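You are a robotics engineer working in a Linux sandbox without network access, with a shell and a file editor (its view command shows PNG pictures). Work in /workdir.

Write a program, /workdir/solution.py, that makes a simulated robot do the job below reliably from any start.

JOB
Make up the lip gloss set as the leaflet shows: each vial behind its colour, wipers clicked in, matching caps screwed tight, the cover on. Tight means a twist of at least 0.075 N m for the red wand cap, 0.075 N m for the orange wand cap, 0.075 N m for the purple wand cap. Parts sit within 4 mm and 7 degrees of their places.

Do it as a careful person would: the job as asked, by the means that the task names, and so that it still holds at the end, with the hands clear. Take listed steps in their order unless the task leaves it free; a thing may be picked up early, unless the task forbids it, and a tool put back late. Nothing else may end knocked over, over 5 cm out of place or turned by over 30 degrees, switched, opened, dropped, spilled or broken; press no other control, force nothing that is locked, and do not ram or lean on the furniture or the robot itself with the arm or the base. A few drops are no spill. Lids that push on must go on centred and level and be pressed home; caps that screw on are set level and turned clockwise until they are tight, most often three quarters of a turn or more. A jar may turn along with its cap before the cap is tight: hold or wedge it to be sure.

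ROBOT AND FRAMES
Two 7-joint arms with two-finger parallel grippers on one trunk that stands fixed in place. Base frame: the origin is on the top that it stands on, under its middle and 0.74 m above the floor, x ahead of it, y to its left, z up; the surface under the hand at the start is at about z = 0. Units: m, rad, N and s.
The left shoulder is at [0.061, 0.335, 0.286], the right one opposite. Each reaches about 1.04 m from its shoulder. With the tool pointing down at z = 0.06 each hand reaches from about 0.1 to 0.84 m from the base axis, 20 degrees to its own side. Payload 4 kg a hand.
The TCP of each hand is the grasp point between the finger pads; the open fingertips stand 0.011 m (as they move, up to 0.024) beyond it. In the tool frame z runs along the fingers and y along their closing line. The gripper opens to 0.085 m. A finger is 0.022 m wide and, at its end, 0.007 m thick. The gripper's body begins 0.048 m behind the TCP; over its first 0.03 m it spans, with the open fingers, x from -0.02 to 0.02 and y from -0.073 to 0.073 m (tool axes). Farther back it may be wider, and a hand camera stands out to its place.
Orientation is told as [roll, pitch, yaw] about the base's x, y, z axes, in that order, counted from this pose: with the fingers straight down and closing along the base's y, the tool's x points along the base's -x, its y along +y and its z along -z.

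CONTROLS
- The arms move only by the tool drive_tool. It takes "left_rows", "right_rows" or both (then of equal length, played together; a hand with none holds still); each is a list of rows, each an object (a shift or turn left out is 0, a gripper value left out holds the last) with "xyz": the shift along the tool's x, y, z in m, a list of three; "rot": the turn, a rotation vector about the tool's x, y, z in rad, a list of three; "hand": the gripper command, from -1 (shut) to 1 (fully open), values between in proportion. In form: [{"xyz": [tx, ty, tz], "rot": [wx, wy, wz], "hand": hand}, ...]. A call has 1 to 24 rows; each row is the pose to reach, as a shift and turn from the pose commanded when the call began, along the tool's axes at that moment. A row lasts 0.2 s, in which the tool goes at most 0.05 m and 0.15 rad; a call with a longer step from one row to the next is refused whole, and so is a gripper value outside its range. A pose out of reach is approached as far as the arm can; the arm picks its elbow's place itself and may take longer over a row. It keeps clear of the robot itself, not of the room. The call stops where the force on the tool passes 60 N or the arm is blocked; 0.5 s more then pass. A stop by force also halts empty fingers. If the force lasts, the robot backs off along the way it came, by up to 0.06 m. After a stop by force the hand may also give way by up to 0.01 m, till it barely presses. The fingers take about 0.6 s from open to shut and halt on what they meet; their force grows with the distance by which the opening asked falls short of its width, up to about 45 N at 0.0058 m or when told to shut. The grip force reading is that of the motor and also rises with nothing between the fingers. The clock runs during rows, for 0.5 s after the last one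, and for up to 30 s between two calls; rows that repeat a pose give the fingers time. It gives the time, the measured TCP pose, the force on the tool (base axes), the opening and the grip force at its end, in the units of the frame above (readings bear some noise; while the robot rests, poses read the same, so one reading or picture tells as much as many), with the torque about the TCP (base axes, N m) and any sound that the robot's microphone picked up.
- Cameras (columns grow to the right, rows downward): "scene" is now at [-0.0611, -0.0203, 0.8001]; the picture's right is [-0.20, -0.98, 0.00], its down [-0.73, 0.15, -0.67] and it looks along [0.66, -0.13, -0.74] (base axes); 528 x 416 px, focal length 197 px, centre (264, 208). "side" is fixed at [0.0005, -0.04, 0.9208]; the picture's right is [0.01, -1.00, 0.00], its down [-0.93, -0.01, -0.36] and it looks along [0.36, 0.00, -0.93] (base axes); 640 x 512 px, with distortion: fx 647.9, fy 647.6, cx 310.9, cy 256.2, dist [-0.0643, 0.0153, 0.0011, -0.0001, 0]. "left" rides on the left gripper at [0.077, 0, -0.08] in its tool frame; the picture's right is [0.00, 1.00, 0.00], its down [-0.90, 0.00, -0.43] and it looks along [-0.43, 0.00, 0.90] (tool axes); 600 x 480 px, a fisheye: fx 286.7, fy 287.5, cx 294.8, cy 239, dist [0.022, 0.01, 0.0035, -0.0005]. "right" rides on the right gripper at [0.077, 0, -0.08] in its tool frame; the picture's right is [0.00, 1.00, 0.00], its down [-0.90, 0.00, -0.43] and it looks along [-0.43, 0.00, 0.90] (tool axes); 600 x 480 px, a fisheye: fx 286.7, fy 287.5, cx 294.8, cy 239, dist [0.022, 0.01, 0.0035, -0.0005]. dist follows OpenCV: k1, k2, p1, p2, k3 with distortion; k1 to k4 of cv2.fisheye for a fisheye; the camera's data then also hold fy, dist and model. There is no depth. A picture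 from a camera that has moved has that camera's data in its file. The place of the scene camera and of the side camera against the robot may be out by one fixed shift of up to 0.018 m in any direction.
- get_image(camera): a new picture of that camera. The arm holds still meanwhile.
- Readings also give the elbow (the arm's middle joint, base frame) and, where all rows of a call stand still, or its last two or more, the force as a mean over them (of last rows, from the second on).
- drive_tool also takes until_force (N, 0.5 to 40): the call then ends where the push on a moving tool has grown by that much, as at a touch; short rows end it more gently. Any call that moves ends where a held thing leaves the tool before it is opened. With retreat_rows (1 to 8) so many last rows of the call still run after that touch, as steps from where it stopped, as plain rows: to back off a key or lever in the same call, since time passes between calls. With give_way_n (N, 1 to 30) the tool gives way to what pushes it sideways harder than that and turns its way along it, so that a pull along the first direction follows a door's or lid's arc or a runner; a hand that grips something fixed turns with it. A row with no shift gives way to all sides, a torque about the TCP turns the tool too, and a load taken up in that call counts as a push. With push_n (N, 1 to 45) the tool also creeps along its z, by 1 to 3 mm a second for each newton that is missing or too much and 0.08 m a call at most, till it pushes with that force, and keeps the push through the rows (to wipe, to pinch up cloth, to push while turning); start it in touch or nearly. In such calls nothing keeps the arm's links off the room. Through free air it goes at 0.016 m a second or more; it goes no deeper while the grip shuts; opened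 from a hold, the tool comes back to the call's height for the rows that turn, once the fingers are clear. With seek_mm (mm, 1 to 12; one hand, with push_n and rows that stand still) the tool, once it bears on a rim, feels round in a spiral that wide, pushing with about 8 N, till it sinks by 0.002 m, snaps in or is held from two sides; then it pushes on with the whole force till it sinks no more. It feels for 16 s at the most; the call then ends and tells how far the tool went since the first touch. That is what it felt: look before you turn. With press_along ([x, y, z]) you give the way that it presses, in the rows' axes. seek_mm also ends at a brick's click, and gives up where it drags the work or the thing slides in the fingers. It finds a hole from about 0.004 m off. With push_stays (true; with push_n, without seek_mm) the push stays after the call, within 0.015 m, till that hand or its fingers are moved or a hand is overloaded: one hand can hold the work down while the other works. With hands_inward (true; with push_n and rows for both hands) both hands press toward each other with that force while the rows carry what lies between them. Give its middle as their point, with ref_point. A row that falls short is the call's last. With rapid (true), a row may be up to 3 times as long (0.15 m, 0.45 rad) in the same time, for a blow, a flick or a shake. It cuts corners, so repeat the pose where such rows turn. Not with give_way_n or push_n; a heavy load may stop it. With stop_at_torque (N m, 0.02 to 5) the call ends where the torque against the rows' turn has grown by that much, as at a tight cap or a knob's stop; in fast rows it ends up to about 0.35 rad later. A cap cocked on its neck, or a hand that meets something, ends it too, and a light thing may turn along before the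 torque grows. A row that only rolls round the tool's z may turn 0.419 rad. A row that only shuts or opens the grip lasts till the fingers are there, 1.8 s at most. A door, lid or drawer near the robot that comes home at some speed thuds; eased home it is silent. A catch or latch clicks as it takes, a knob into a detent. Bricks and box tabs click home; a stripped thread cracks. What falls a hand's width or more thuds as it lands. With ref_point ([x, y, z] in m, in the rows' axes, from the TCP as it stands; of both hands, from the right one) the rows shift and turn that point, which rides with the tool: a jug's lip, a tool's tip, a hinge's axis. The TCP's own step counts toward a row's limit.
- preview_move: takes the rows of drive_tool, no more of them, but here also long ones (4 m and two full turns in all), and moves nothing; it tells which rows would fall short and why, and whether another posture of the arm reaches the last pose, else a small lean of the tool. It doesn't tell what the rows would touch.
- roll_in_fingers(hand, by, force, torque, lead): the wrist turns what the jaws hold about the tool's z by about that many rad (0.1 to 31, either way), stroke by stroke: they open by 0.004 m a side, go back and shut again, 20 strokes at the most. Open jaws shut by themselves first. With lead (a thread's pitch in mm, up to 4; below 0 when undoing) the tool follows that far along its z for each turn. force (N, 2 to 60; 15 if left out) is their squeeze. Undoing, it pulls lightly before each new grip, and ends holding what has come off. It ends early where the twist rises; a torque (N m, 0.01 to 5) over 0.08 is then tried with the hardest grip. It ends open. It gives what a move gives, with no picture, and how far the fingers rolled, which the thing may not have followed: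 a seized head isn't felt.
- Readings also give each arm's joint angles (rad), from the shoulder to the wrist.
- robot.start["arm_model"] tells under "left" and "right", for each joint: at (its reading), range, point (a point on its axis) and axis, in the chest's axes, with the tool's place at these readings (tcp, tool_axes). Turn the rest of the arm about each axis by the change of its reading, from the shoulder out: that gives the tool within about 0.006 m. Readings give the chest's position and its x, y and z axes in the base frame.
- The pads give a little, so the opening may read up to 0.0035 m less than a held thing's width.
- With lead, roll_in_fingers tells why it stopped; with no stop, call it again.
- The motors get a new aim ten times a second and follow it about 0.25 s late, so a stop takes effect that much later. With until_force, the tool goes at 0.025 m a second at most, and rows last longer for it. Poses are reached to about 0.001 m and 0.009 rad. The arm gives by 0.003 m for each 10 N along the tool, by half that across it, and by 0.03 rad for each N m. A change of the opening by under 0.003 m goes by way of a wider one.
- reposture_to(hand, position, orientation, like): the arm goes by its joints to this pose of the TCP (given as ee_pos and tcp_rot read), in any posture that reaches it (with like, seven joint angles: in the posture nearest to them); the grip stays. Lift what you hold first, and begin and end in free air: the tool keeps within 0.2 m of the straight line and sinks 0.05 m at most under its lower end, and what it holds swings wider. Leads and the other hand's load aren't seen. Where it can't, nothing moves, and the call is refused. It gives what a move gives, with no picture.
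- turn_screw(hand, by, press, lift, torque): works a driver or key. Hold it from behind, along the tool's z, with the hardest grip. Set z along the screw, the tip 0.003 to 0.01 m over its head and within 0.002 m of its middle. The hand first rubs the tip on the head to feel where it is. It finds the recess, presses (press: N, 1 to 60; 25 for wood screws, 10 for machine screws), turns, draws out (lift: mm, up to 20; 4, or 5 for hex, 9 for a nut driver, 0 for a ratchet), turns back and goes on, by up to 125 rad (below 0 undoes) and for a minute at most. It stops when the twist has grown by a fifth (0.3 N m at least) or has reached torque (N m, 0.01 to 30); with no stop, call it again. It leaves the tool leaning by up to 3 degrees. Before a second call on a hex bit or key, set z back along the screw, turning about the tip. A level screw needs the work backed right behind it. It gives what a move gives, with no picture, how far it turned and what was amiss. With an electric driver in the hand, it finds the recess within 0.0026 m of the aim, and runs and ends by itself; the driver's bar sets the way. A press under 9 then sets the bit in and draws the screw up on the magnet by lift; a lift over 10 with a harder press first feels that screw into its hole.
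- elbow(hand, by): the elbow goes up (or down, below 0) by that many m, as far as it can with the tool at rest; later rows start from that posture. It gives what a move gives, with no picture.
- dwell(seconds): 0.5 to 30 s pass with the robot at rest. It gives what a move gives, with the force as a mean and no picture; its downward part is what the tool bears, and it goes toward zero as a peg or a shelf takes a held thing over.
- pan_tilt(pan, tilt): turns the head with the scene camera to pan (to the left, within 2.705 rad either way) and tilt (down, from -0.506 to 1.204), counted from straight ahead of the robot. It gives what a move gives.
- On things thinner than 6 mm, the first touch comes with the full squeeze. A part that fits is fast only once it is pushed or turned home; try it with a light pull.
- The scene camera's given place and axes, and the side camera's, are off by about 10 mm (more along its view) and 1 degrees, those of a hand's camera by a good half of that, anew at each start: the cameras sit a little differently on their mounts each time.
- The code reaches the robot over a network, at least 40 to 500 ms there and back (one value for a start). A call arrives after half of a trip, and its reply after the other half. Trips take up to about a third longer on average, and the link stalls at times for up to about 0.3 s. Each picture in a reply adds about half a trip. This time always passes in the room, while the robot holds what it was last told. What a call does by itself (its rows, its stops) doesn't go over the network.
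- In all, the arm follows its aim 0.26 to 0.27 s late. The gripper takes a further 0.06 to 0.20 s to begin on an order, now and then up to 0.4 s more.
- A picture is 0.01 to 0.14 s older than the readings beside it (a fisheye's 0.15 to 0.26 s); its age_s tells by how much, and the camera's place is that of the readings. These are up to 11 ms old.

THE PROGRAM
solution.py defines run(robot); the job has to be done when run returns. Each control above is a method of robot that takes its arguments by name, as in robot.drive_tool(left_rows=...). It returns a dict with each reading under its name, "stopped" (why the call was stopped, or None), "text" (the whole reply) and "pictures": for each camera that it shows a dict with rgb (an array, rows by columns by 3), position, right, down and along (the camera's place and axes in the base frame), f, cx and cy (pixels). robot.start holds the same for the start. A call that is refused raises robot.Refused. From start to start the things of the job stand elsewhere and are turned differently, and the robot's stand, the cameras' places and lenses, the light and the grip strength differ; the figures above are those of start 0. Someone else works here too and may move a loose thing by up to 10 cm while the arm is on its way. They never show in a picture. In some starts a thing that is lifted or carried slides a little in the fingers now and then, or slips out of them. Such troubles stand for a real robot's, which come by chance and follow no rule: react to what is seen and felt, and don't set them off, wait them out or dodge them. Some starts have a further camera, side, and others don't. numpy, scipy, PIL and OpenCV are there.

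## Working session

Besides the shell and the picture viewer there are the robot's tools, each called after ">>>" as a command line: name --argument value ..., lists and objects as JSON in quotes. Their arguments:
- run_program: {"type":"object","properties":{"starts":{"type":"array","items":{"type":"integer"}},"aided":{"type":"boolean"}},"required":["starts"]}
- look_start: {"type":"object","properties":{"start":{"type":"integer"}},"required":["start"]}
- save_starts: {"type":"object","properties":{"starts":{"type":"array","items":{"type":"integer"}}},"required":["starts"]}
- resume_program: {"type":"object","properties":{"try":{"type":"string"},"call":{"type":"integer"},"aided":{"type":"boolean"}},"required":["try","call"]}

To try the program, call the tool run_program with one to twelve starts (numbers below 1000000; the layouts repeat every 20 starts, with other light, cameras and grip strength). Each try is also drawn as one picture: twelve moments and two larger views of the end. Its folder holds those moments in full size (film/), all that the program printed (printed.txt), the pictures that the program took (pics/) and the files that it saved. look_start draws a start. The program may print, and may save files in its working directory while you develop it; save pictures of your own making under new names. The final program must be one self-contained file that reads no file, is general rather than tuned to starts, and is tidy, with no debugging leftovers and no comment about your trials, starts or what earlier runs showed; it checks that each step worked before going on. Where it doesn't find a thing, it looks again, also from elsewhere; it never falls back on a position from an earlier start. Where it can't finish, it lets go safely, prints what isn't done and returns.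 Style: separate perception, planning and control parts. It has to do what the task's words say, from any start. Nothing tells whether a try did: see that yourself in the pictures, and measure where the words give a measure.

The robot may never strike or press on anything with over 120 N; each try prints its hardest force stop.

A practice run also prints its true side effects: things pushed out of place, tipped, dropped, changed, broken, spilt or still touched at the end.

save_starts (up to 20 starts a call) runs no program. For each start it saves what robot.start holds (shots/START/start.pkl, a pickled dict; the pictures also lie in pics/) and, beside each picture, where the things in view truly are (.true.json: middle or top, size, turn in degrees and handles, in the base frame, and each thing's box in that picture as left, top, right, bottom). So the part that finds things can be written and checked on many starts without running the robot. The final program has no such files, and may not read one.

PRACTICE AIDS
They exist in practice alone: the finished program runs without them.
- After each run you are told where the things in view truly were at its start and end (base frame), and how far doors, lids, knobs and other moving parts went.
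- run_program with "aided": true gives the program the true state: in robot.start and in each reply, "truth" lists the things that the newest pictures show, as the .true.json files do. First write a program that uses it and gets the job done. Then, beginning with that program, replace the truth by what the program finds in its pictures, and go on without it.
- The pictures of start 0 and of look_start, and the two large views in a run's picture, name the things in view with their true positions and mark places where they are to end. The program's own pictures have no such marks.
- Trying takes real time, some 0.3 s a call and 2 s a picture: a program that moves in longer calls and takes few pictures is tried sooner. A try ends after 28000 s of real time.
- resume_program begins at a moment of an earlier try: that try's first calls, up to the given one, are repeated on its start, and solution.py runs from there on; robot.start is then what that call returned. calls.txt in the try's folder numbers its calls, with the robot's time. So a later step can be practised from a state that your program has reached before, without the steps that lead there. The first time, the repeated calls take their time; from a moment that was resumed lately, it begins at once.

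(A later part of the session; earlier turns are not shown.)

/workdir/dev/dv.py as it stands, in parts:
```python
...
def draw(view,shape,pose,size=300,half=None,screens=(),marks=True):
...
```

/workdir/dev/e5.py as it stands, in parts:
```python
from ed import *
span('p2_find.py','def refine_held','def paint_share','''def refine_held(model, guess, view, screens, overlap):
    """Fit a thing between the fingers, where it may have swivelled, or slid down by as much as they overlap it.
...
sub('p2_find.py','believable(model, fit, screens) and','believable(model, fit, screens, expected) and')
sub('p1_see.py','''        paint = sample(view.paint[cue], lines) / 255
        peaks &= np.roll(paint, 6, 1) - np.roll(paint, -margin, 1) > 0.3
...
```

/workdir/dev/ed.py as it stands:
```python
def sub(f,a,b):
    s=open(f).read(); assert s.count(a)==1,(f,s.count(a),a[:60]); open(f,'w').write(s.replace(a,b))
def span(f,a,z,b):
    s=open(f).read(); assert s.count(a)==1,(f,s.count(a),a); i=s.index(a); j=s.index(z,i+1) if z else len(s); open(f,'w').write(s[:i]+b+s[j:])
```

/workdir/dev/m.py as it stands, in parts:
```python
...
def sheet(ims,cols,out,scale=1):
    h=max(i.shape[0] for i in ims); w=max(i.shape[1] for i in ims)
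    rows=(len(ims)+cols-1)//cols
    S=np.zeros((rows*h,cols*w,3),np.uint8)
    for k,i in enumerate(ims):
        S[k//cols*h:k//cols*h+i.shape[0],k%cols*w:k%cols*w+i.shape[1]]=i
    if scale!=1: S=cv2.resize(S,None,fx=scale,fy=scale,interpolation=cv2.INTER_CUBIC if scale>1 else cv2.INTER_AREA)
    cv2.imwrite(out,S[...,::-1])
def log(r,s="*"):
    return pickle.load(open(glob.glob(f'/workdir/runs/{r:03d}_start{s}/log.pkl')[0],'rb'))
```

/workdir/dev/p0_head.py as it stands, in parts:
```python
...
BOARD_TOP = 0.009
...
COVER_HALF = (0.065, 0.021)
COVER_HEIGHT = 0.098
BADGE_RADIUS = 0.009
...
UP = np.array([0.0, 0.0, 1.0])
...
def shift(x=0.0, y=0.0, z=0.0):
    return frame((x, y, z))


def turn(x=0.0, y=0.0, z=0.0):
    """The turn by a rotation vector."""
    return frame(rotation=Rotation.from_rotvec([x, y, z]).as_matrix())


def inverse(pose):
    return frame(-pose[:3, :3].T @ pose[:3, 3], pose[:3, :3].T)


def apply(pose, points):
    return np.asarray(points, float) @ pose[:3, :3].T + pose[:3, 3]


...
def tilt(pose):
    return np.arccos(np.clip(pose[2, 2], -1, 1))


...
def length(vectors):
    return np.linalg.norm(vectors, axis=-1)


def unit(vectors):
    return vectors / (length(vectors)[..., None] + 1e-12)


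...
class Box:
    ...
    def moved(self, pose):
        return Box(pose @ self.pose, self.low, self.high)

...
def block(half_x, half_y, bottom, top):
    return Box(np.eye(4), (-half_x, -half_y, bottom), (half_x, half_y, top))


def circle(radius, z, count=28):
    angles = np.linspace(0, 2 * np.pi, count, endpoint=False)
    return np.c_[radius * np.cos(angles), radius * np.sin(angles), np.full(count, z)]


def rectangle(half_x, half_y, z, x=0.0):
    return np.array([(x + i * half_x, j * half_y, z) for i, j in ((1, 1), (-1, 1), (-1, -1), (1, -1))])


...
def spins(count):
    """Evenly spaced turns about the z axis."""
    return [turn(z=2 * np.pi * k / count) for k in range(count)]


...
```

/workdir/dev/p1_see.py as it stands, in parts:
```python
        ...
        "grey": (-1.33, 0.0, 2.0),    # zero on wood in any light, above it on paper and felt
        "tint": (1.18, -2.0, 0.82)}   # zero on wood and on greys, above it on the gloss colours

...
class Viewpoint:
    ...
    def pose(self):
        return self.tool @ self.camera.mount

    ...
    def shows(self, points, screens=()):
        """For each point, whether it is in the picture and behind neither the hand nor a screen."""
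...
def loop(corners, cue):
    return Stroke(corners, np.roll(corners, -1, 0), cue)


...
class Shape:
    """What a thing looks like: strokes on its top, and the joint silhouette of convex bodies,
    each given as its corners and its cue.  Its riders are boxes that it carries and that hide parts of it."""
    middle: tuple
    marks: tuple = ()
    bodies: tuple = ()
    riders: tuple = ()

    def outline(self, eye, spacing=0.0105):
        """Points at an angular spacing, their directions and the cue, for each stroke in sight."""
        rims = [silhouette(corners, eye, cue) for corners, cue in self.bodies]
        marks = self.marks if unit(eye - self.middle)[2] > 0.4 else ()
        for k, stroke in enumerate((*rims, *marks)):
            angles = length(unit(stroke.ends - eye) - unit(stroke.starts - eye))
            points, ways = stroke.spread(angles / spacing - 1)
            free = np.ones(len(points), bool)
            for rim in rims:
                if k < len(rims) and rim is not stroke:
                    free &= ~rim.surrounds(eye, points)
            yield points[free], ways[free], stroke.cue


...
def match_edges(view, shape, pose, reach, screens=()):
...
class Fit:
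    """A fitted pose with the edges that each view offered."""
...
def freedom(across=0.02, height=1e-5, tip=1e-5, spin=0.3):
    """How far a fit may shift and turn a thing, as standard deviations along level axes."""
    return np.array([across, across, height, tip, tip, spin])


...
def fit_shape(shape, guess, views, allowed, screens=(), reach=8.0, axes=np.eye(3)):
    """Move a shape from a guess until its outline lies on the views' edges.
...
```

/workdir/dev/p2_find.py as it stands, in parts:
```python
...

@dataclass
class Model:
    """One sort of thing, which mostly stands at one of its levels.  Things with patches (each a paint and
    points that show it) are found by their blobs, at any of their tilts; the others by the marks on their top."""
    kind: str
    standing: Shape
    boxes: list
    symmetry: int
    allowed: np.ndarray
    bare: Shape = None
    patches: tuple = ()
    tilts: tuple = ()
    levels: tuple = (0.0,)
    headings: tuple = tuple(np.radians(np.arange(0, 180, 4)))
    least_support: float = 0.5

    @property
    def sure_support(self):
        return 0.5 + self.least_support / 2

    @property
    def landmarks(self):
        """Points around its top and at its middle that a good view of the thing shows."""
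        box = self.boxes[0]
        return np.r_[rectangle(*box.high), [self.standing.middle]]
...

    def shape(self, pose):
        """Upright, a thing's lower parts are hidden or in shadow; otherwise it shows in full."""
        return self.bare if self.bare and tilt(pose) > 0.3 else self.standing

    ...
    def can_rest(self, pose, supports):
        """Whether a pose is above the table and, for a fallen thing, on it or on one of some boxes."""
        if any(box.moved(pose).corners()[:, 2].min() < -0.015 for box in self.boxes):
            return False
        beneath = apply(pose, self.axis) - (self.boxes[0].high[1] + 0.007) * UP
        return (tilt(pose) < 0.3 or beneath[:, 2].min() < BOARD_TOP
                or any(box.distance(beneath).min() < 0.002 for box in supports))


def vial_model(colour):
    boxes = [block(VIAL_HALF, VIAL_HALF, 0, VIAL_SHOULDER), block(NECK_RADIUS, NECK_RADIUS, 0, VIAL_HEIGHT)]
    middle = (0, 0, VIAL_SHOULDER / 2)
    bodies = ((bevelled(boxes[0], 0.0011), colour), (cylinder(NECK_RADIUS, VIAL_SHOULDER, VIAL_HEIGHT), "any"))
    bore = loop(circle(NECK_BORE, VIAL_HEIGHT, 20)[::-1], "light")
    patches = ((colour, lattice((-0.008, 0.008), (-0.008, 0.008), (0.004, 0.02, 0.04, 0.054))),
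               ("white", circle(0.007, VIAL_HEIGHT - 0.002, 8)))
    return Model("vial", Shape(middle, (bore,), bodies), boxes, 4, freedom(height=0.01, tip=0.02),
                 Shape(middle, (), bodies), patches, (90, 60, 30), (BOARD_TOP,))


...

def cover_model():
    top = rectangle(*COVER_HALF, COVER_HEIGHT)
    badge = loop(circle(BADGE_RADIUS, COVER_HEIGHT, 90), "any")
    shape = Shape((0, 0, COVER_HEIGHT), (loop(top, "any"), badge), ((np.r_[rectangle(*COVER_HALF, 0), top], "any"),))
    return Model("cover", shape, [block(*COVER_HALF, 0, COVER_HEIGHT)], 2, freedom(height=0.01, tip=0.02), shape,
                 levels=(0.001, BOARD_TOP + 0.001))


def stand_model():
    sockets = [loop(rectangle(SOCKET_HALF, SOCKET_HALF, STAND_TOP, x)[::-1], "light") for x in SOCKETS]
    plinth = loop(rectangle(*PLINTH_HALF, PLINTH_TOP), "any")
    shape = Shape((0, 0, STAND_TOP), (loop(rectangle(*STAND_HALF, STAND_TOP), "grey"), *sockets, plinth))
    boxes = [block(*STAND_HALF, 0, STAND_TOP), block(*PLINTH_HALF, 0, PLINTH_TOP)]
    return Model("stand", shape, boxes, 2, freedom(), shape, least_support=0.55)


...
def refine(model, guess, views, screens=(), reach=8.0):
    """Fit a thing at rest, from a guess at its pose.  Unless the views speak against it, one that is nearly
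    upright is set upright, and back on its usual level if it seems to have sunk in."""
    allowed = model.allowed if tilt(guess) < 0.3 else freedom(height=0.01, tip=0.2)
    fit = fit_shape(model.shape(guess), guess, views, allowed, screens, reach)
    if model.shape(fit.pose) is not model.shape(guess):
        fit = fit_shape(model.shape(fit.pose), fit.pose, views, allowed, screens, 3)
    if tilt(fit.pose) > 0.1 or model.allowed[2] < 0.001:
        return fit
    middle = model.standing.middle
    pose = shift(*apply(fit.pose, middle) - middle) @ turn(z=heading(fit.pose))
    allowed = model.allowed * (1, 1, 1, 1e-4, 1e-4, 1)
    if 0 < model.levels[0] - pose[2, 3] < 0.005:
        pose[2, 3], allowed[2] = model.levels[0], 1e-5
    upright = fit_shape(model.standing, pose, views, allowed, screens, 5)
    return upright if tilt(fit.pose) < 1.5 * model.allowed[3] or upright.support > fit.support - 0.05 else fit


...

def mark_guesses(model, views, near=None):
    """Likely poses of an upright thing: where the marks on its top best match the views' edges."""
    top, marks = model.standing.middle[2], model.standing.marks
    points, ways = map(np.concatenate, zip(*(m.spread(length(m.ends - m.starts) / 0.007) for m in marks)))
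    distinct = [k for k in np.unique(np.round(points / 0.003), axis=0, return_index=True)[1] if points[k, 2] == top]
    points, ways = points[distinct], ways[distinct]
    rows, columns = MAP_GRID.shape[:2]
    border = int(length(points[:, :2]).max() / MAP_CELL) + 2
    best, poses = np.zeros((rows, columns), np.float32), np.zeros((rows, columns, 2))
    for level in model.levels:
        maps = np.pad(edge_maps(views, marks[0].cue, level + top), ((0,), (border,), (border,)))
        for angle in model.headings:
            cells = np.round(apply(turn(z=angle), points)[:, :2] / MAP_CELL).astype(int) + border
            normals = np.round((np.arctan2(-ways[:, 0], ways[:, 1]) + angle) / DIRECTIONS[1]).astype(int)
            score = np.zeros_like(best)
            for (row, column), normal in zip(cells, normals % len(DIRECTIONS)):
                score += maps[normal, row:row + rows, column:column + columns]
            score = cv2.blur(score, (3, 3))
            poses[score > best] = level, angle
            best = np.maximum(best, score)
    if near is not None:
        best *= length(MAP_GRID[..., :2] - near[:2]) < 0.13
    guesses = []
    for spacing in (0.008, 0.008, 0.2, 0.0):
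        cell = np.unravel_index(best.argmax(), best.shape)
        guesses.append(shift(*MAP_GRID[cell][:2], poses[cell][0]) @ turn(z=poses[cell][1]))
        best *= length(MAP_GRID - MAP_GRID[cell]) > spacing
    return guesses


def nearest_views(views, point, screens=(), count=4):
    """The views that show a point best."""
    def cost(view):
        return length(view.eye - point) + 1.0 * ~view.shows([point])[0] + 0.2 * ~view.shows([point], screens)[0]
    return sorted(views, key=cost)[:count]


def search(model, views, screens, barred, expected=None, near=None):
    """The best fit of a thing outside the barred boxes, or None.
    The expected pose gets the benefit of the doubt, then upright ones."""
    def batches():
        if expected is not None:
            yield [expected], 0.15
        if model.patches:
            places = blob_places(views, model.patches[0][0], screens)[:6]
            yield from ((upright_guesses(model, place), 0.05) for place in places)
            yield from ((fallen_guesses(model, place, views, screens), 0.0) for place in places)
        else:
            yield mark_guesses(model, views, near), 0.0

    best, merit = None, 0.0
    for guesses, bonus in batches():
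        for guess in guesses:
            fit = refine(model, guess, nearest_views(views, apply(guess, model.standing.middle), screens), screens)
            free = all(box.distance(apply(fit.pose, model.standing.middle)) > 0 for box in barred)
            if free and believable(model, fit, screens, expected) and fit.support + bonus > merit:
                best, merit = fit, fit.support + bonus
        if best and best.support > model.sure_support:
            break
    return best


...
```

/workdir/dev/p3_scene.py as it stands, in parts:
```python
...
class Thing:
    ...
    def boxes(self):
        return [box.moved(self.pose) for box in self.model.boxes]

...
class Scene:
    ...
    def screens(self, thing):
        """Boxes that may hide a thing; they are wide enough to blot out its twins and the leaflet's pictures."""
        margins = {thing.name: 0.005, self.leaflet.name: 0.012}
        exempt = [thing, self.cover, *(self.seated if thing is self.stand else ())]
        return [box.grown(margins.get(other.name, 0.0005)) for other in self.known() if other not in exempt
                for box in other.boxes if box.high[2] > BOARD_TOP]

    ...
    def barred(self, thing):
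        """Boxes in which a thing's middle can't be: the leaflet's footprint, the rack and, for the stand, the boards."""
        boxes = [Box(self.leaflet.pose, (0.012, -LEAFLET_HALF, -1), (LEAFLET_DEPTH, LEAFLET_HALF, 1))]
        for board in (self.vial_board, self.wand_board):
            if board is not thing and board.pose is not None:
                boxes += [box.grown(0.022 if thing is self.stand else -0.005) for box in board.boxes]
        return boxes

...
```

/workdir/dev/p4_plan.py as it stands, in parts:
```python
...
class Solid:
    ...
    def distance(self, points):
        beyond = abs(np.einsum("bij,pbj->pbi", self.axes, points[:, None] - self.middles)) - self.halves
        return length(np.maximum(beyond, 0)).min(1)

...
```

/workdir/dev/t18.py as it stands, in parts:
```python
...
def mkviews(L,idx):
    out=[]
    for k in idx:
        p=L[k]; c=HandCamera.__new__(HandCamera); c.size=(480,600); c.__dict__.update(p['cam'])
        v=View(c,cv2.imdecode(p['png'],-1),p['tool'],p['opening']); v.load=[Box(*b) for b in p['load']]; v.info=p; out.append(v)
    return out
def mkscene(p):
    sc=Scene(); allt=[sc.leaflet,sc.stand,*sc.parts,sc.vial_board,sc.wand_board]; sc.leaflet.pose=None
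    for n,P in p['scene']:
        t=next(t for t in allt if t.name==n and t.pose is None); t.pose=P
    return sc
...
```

View /workdir/view/a.png

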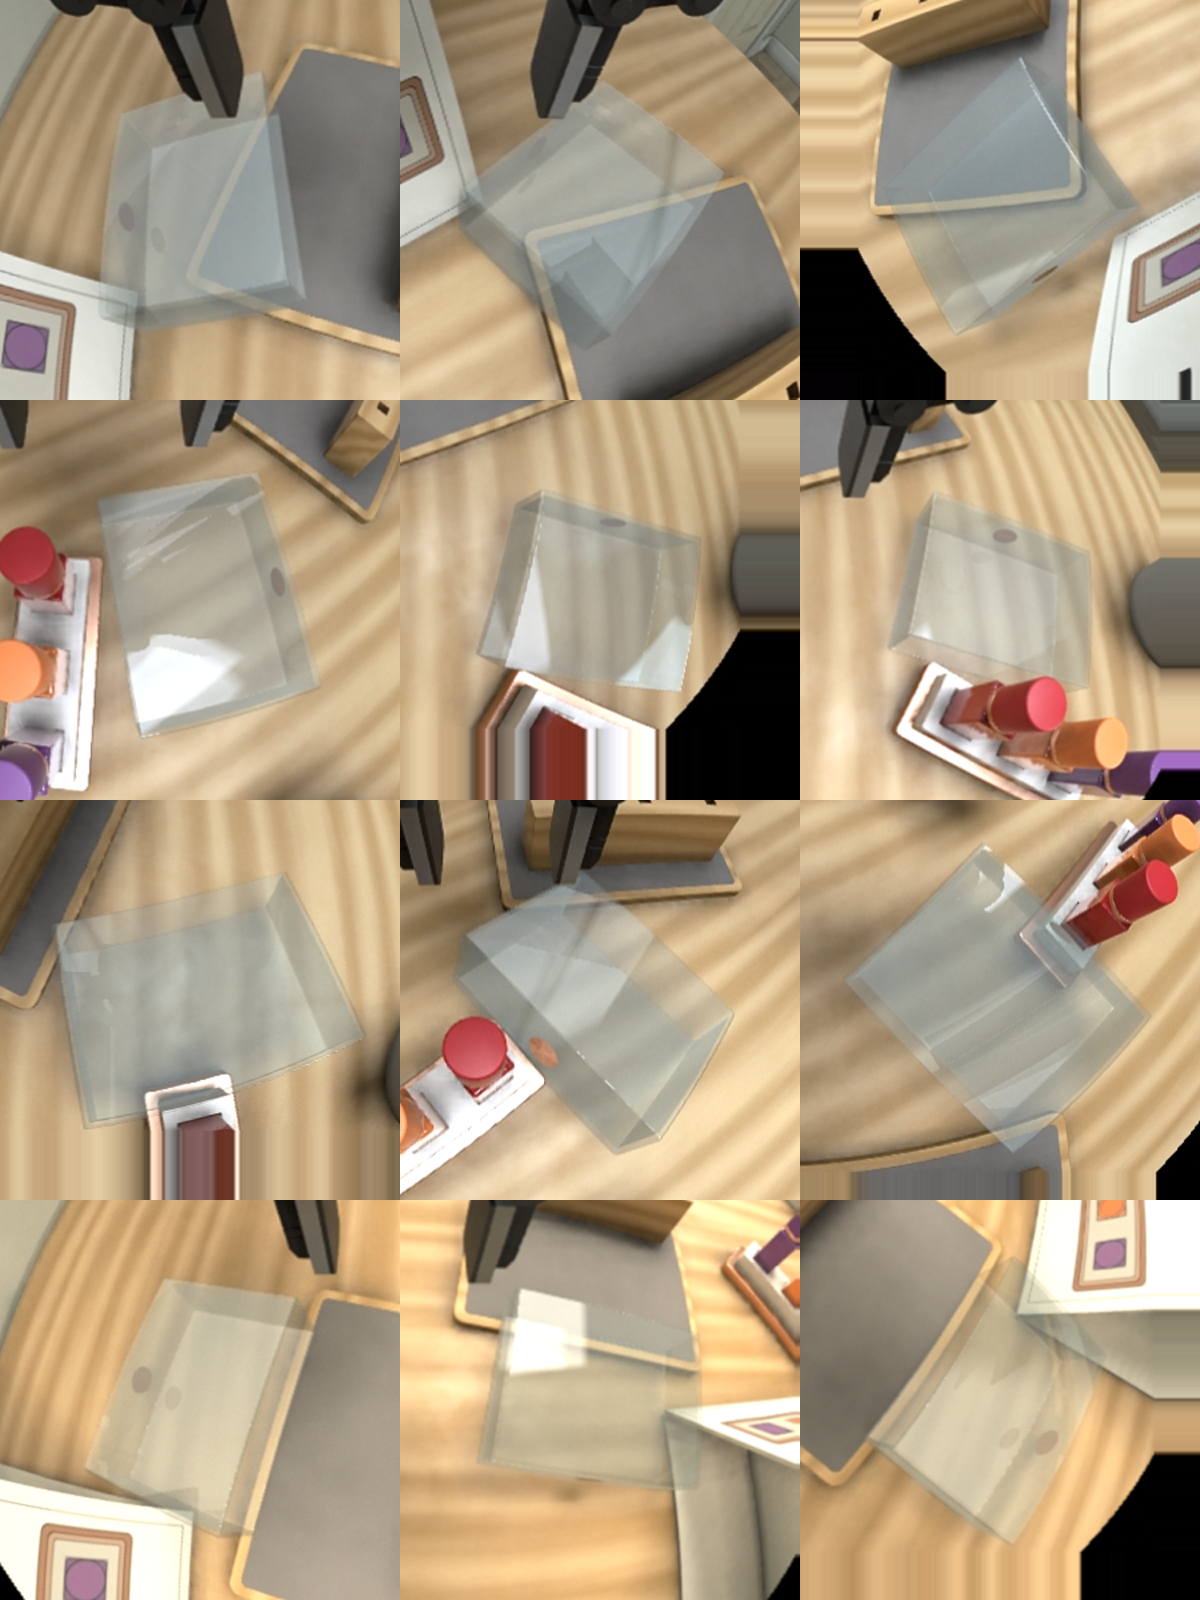

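```bash
cd /workdir/dev && cat > e8.py <<'E'
from ed import *
f='p1_see.py'
sub(f,'''        "tint": (1.18''','''        "cool": (-1.5, 0.0, 1.7),     # higher through the cover, whatever lies behind it
        "tint": (1.18''')
sub(f,'''    each given as its corners and its cue.  Its riders are boxes that it carries and that hide parts of it."""''',
'''    each given as its corners and its cue.  Its riders are boxes that it carries and that hide parts of it.
    The strokes of a clear thing also show from behind."""''')
sub(f,'''    riders: tuple = ()
''','''    riders: tuple = ()
    clear: bool = False
''')
sub(f,'''        marks = self.marks if unit(eye - self.middle)[2] > 0.4 else ()
''','''        facing = unit(eye - self.middle)[2]
        marks = self.marks if facing > 0.4 or self.clear and facing < 0 else ()
''')
f='p2_find.py'
span(f,'def cover_model','def stand_model','''def cover_model():
    box, top = block(*COVER_HALF, 0, COVER_HEIGHT), rectangle(*COVER_HALF, COVER_HEIGHT)
    marks = (loop(top, "any"), loop(circle(BADGE_RADIUS, COVER_HEIGHT, 90), "any"))
    standing = Shape((0, 0, COVER_HEIGHT), marks, ((box.corners(), "any"),))
    bare = Shape((0, 0, COVER_HEIGHT / 2), marks, ((box.corners(), "cool"),), clear=True)
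    return Model("cover", standing, [box], 2, freedom(height=0.01, tip=0.02), bare, levels=(0.001, BOARD_TOP + 0.001),
                 tumbles=(turn(y=np.pi / 2), turn(y=np.pi), turn(x=np.pi / 2)))


''')
sub(f,'''    tilts: tuple = ()
''','''    tilts: tuple = ()
''')
sub(f,'''    least_support: float = 0.5
''','''    least_support: float = 0.5
    tumbles: tuple = ()
''')
sub(f,'''    def shape(self, pose):''','''    def resting(self, attitude):
        """Its pose on the table, over the origin, when it is turned in a given way."""
        corners = np.concatenate([box.moved(attitude).corners() for box in self.boxes])
        return shift(*-corners.mean(0)[:2], -corners[:, 2].min()) @ attitude

    def shape(self, pose):''')
sub(f,'''def nearest_views(''','''def tumbled_guesses(model, tumble, views, near):
    """Likely poses of a clear box that has tumbled onto another face, flat or with an edge propped up."""
    resting = model.resting(tumble)
    size = model.boxes[0].moved(resting).corners().max(0)
    face = Shape((0, 0, size[2]), (loop(rectangle(*size), "cool"),))
    places = mark_guesses(replace(model, standing=face, levels=LEV), views, near)
    return [place @ spin @ resting for place in places for spin in spins(2)]


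LEV=(0, 0.009, 0.018)
def nearest_views(''')
E
python3 e8.py; cat > t21.py <<'E'
from dv import *
from t18 import mkviews, mkscene
CASES=((17,7,135,[0.438,-0.141,0.03]),(17,8,158,[0.207,-0.025,0.021]),(19,24,129,[.185,-.079,.035]),(20,54,94,[.339,-.144,.026]))
m=cover_model(); ims=[]
if __name__=='__main__':
 for r,s,first,c in CASES:
    L=log(r,s); c=np.array(c); V=mkviews(L,range(first,min(len(L),first+60))); sc=mkscene(L[first]); scr=sc.screens(sc.cover)
    V=[v for v in V if v.shows([c])[0] and length(v.eye-c)<.3]; rng=np.random.default_rng(0); print(r,s,len(V))
    for k in range(5):
        W=[V[i] for i in rng.choice(len(V),3,replace=False)]; t=time.time()
        G=tumbled_guesses(m,m.tumbles[2],W,None); t1=time.time()-t
        F=[fit_shape(m.bare,g,W,freedom(height=.01,tip=.2),scr,24) for g in G]
        f=max(F,key=lambda f:f.support)
        print('  ',' '.join('%.0f>%.0f:%.2f'%(length(apply(g,m.bare.middle)-c)*1e3,length(apply(x.pose,m.bare.middle)-c)*1e3,x.support) for g,x in zip(G,F)),'| tilt %.0f'%np.degrees(tilt(f.pose)),f.pose[:3,2],'%.1f %.1f'%(t1,time.time()-t))
    ims+=[draw(v,m.bare,f.pose,400,screens=scr) for v in W]
 sheet(ims,3,'/workdir/view/a.png')
E
OMP_NUM_THREADS=1 python3 t21.py
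```

```text
17 7 15
   52>70:0.46 52>69:0.63 57>72:0.72 57>72:0.64 46>70:0.69 46>69:0.62 310>327:0.52 310>320:0.44 | tilt 104 [ 0.93 -0.29 -0.24] 2.0 4.2
   1>1:0.84 1>1:0.52 12>1:0.84 12>1:0.52 12>1:0.84 12>4:0.35 214>214:0.00 214>214:0.00 | tilt 97 [ 0.98  0.19 -0.11] 2.0 4.2
   52>75:0.38 52>68:0.63 53>75:0.38 53>68:0.63 47>75:0.38 47>68:0.61 286>298:0.83 286>278:0.00 | tilt 84 [0.99 0.04 0.11] 1.9 4.0
   69>67:0.41 69>81:0.57 55>68:0.44 55>75:0.60 52>65:0.39 52>69:0.44 324>333:0.29 324>340:0.33 | tilt 75 [-0.92  0.29  0.25] 2.0 4.1
   3>1:0.79 3>2:0.55 11>1:0.79 11>2:0.55 11>1:0.79 11>2:0.55 307>329:0.40 307>321:0.62 | tilt 95 [ 0.98  0.2  -0.08] 1.9 3.7
17 8 6
   1>3:0.71 1>2:0.82 8>3:0.72 8>2:0.82 17>2:0.56 17>2:0.82 338>338:0.00 338>343:0.86 | tilt 93 [-1.   -0.08 -0.06] 2.1 3.8
   1>2:0.72 1>2:0.84 8>2:0.72 8>2:0.84 7>1:0.68 7>2:0.85 234>247:0.52 234>259:0.33 | tilt 91 [-0.34 -0.94 -0.02] 2.2 4.4
   1>4:0.83 1>3:0.81 8>4:0.83 8>3:0.81 18>4:0.82 18>3:0.81 223>208:0.65 223>211:0.42 | tilt 90 [0.35 0.94 0.  ] 2.5 4.6
   1>4:0.65 1>3:0.77 8>4:0.65 8>3:0.77 17>4:0.64 17>3:0.77 307>354:0.00 307>321:0.28 | tilt 91 [-0.35 -0.94 -0.02] 2.4 4.6
   1>3:0.64 1>2:0.84 9>3:0.64 9>2:0.84 15>16:0.34 15>2:0.84 339>360:0.54 339>324:0.46 | tilt 91 [-0.34 -0.94 -0.01] 2.5 4.7
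19 24 14
   7>2:0.68 7>1:0.79 196>198:0.50 196>195:0.68 6>2:0.68 6>1:0.80 201>208:0.47 201>194:0.49 | tilt 71 [-0.18  0.93  0.32] 2.0 3.8
   5>2:0.63 5>2:0.82 10>2:0.63 10>6:0.55 313>342:0.83 313>352:0.34 16>2:0.63 16>6:0.55 | tilt 101 [ 0.34 -0.92 -0.19] 2.2 5.0
   6>2:0.65 6>9:0.50 16>2:0.65 16>10:0.45 8>2:0.66 8>1:0.81 201>159:0.47 201>192:0.59 | tilt 72 [-0.18  0.93  0.31] 2.2 4.4
   14>1:0.60 14>6:0.43 7>1:0.61 7>0:0.82 196>195:0.45 196>195:0.69 24>26:0.29 24>25:0.41 | tilt 72 [-0.18  0.93  0.31] 2.2 4.6
   10>1:0.58 10>11:0.47 201>204:0.45 201>203:0.65 14>1:0.59 14>2:0.47 199>204:0.45 199>194:0.53 | tilt 90 [-0.92  0.4  -0.  ] 2.4 4.7
20 54 18
   16>1:0.85 16>12:0.31 98>109:0.38 98>109:0.43 258>266:0.52 258>276:0.35 5>1:0.85 5>5:0.41 | tilt 96 [ 0.97 -0.21 -0.1 ] 2.0 4.4
   6>1:0.79 6>2:0.56 7>0:0.79 7>8:0.42 8>1:0.79 8>2:0.56 298>292:0.30 298>310:0.26 | tilt 95 [ 0.97 -0.22 -0.09] 2.4 5.1
   19>2:0.86 19>5:0.53 98>100:0.37 98>106:0.53 97>112:0.38 97>108:0.47 435>483:0.30 435>474:0.23 | tilt 96 [ 0.97 -0.21 -0.1 ] 2.1 4.0
   9>1:0.80 9>5:0.41 83>106:0.32 83>90:0.33 96>105:0.30 96>117:0.43 435>462:0.52 435>460:0.42 | tilt 96 [ 0.97 -0.21 -0.11] 1.9 3.8
   11>1:0.84 11>3:0.41 35>29:0.29 35>29:0.32 101>101:0.42 101>101:0.47 149>149:0.37 149>147:0.40 | tilt 96 [ 0.97 -0.22 -0.1 ] 2.2 4.6
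```

```bash
cd /workdir/dev && cat > e9.py <<'E'
from ed import *
f='p2_find.py'
sub(f,'def mark_guesses(model, views, near=None):','def mark_guesses(model, views, near=None, spacings=(0.008, 0.008, 0.2)):')
sub(f,'for spacing in (0.008, 0.008, 0.2, 0.0):','for spacing in (*spacings, 0.0):')
span(f,'def tumbled_guesses','def nearest_views','''def tumbled_guesses(model, tumble, views, screens, near):
    """Likely poses of a clear box that has tumbled onto another face, flat or with an edge propped up.
    Its outline gives the place, and its marks tell which way round it is."""
    def evidence(pose, close):
        return np.sum(np.concatenate(Fit(pose, [match_edges(view, model.bare, pose, 2, screens) for view in close]).hits) - 0.5)

    resting, guesses = model.resting(tumble), []
    size = model.boxes[0].moved(resting).corners().max(0)
    face = Shape((0, 0, size[2]), (loop(rectangle(*size), "cool"),))
    for place in mark_guesses(replace(model, standing=face, levels=(0.002, 0.012)), views, near, [0.025] * 7):
        close = nearest_views(views, place[:3, 3], screens)
        fit = fit_shape(replace(model.bare, marks=()), place @ resting, close, TUMBLING, screens, 24)
        ways = [fit.pose @ inverse(resting) @ spin @ resting for spin in spins(2)]
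        guesses += [(evidence(pose, close), pose) for pose in ways]
    return [max(guesses, key=lambda guess: guess[0])[1]]


''')
sub(f,'''    allowed = model.allowed if tilt(guess) < 0.3 else freedom(height=0.01, tip=0.2)
    fit = fit_shape(model.shape(guess), guess, views, allowed, screens, reach)''','''    allowed = model.allowed if tilt(guess) < 0.3 else TUMBLING
    fit = fit_shape(model.shape(guess), guess, views, allowed, screens, reach)''')
sub(f,'''@dataclass
class Model:''','''TUMBLING = freedom(height=0.01, tip=0.2)


@dataclass
class Model:''')
span(f,'        if any(box.moved(pose).corners()[:, 2].min() < -0.015','def vial_model','''        lowest = min(box.moved(pose).corners()[:, 2].min() for box in self.boxes)
        beneath = apply(pose, self.axis) - (self.boxes[0].high[1] + 0.007) * UP
        return lowest > -0.015 and (tilt(pose) < 0.3 or lowest < BOARD_TOP + 0.007
                                    or any(box.distance(beneath).min() < 0.002 for box in supports))


''')
sub(f,'''            yield mark_guesses(model, views, near), 0.0
''','''            yield mark_guesses(model, views, near), 0.0
            yield from ((tumbled_guesses(model, tumble, views, screens, near), 0.0) for tumble in model.tumbles[::-1])
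''')
sub(f,'apply(fit.pose, model.standing.middle)) > 0','apply(fit.pose, model.shape(fit.pose).middle)) > 0')
E
python3 e9.py; cat > t21.py <<'E'
from dv import *
from t18 import mkviews, mkscene
CASES=((17,7,135,[0.438,-0.141,0.03]),(17,8,158,[0.207,-0.025,0.021]),(19,24,129,[.185,-.079,.035]),(20,54,94,[.339,-.144,.026]))
m=cover_model(); ims=[]
if __name__=='__main__':
 for r,s,first,c in CASES:
    L=log(r,s); c=np.array(c); V=mkviews(L,range(first,min(len(L),first+60))); sc=mkscene(L[first]); scr=sc.screens(sc.cover)
    V=[v for v in V if v.shows([c])[0] and length(v.eye-c)<.3]; rng=np.random.default_rng(0); print(r,s,len(V))
    for k in range(8):
        W=[V[i] for i in rng.choice(len(V),3,replace=False)]; t=time.time(); sc.cover.pose=None
        f=search(m,W,scr,sc.barred(sc.cover))
        if f: print('  ',np.round((apply(f.pose,m.bare.middle)-c)*1e3,1),'%.2f'%f.support,'tilt %.0f'%np.degrees(tilt(f.pose)),f.pose[:3,2],'%.1f'%(time.time()-t)); g=f
        else: print('   none')
    if s in(8,): ims+=[draw(v,m.bare,g.pose,500,screens=scr) for v in V]
 sheet(ims,3,'/workdir/view/a.png')
E
OMP_NUM_THREADS=1 python3 t21.py
```

```text
17 7 15
   [-0.4 -2.3 -1.4] 0.89 tilt 96 [ 0.98  0.19 -0.11] 5.5
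   [ 1.1 -0.   0.4] 0.84 tilt 97 [ 0.98  0.19 -0.11] 6.1
   [-0.2 -2.1 -1.1] 0.86 tilt 97 [ 0.98  0.18 -0.12] 6.2
   none
   [ 0.5 -1.1 -0.5] 0.79 tilt 95 [ 0.98  0.2  -0.08] 5.6
   [ 0.6 -1.1 -0.6] 0.74 tilt 95 [ 0.98  0.2  -0.09] 11.0
   [ 1.9 -0.8  0.8] 0.85 tilt 97 [ 0.97  0.21 -0.12] 5.5
   [-0.3 -0.1  1.7] 0.71 tilt 96 [ 0.98  0.19 -0.11] 10.8
17 8 6
   [-1.6 -0.3 -0.9] 0.83 tilt 91 [-0.35 -0.94 -0.02] 5.9
   [-1.5 -0.7 -0.7] 0.84 tilt 91 [-0.34 -0.94 -0.02] 6.2
   [-1.9 -0.5 -2. ] 0.81 tilt 90 [-0.35 -0.94 -0.01] 5.7
   [-2.   0.8 -2.9] 0.68 tilt 88 [0.36 0.93 0.04] 11.2
   [-1.4 -0.7 -0.5] 0.84 tilt 91 [-0.34 -0.94 -0.01] 5.9
   [-1.4 -0.6 -1.3] 0.80 tilt 90 [-0.35 -0.94  0.  ] 5.0
   [-1.3 -0.3 -0.8] 0.77 tilt 90 [-0.35 -0.94  0.  ] 5.5
   [-1.4 -0.9 -1.6] 0.86 tilt 90 [-0.34 -0.94  0.01] 5.6
19 24 14
   [-0.2  0.7 -1.1] 0.79 tilt 71 [-0.18  0.93  0.32] 5.5
   [ 0.5 -0.4 -1.7] 0.82 tilt 72 [-0.18  0.93  0.31] 5.3
   [ 0.1  0.4 -1.7] 0.65 tilt 107 [ 0.19 -0.94 -0.29] 10.7
   [-0.5  0.  -0.2] 0.82 tilt 72 [-0.18  0.93  0.31] 5.9
   [-1.   0.1 -0.1] 0.67 tilt 72 [-0.18  0.94  0.31] 11.3
   [ 0.9  0.5 -1.1] 0.64 tilt 106 [ 0.18 -0.94 -0.28] 12.0
   [-1.2  0.4 -0.8] 0.83 tilt 72 [-0.18  0.93  0.31] 6.2
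   [-0.1  0.3 -0.6] 0.85 tilt 72 [-0.18  0.93  0.32] 5.6
20 54 18
   [-0.7 -1.   0.2] 0.85 tilt 96 [ 0.97 -0.21 -0.1 ] 5.6
   [-0.1 -0.4 -0.2] 0.79 tilt 95 [ 0.97 -0.22 -0.09] 5.9
   [-1.1 -1.3 -0.4] 0.86 tilt 96 [ 0.97 -0.21 -0.1 ] 6.4
   [-0.9 -1.1  0.1] 0.80 tilt 96 [ 0.97 -0.21 -0.11] 5.4
   [-0.9 -0.6 -0.2] 0.83 tilt 96 [ 0.97 -0.22 -0.1 ] 6.0
   [-0.4 -0.6  0.7] 0.85 tilt 96 [ 0.97 -0.22 -0.1 ] 5.6
   [-0.6 -0.5 -0. ] 0.80 tilt 96 [ 0.97 -0.22 -0.1 ] 5.8
   [-1.9  0.3 -1. ] 0.62 tilt 94 [ 0.97 -0.22 -0.06] 11.0
```

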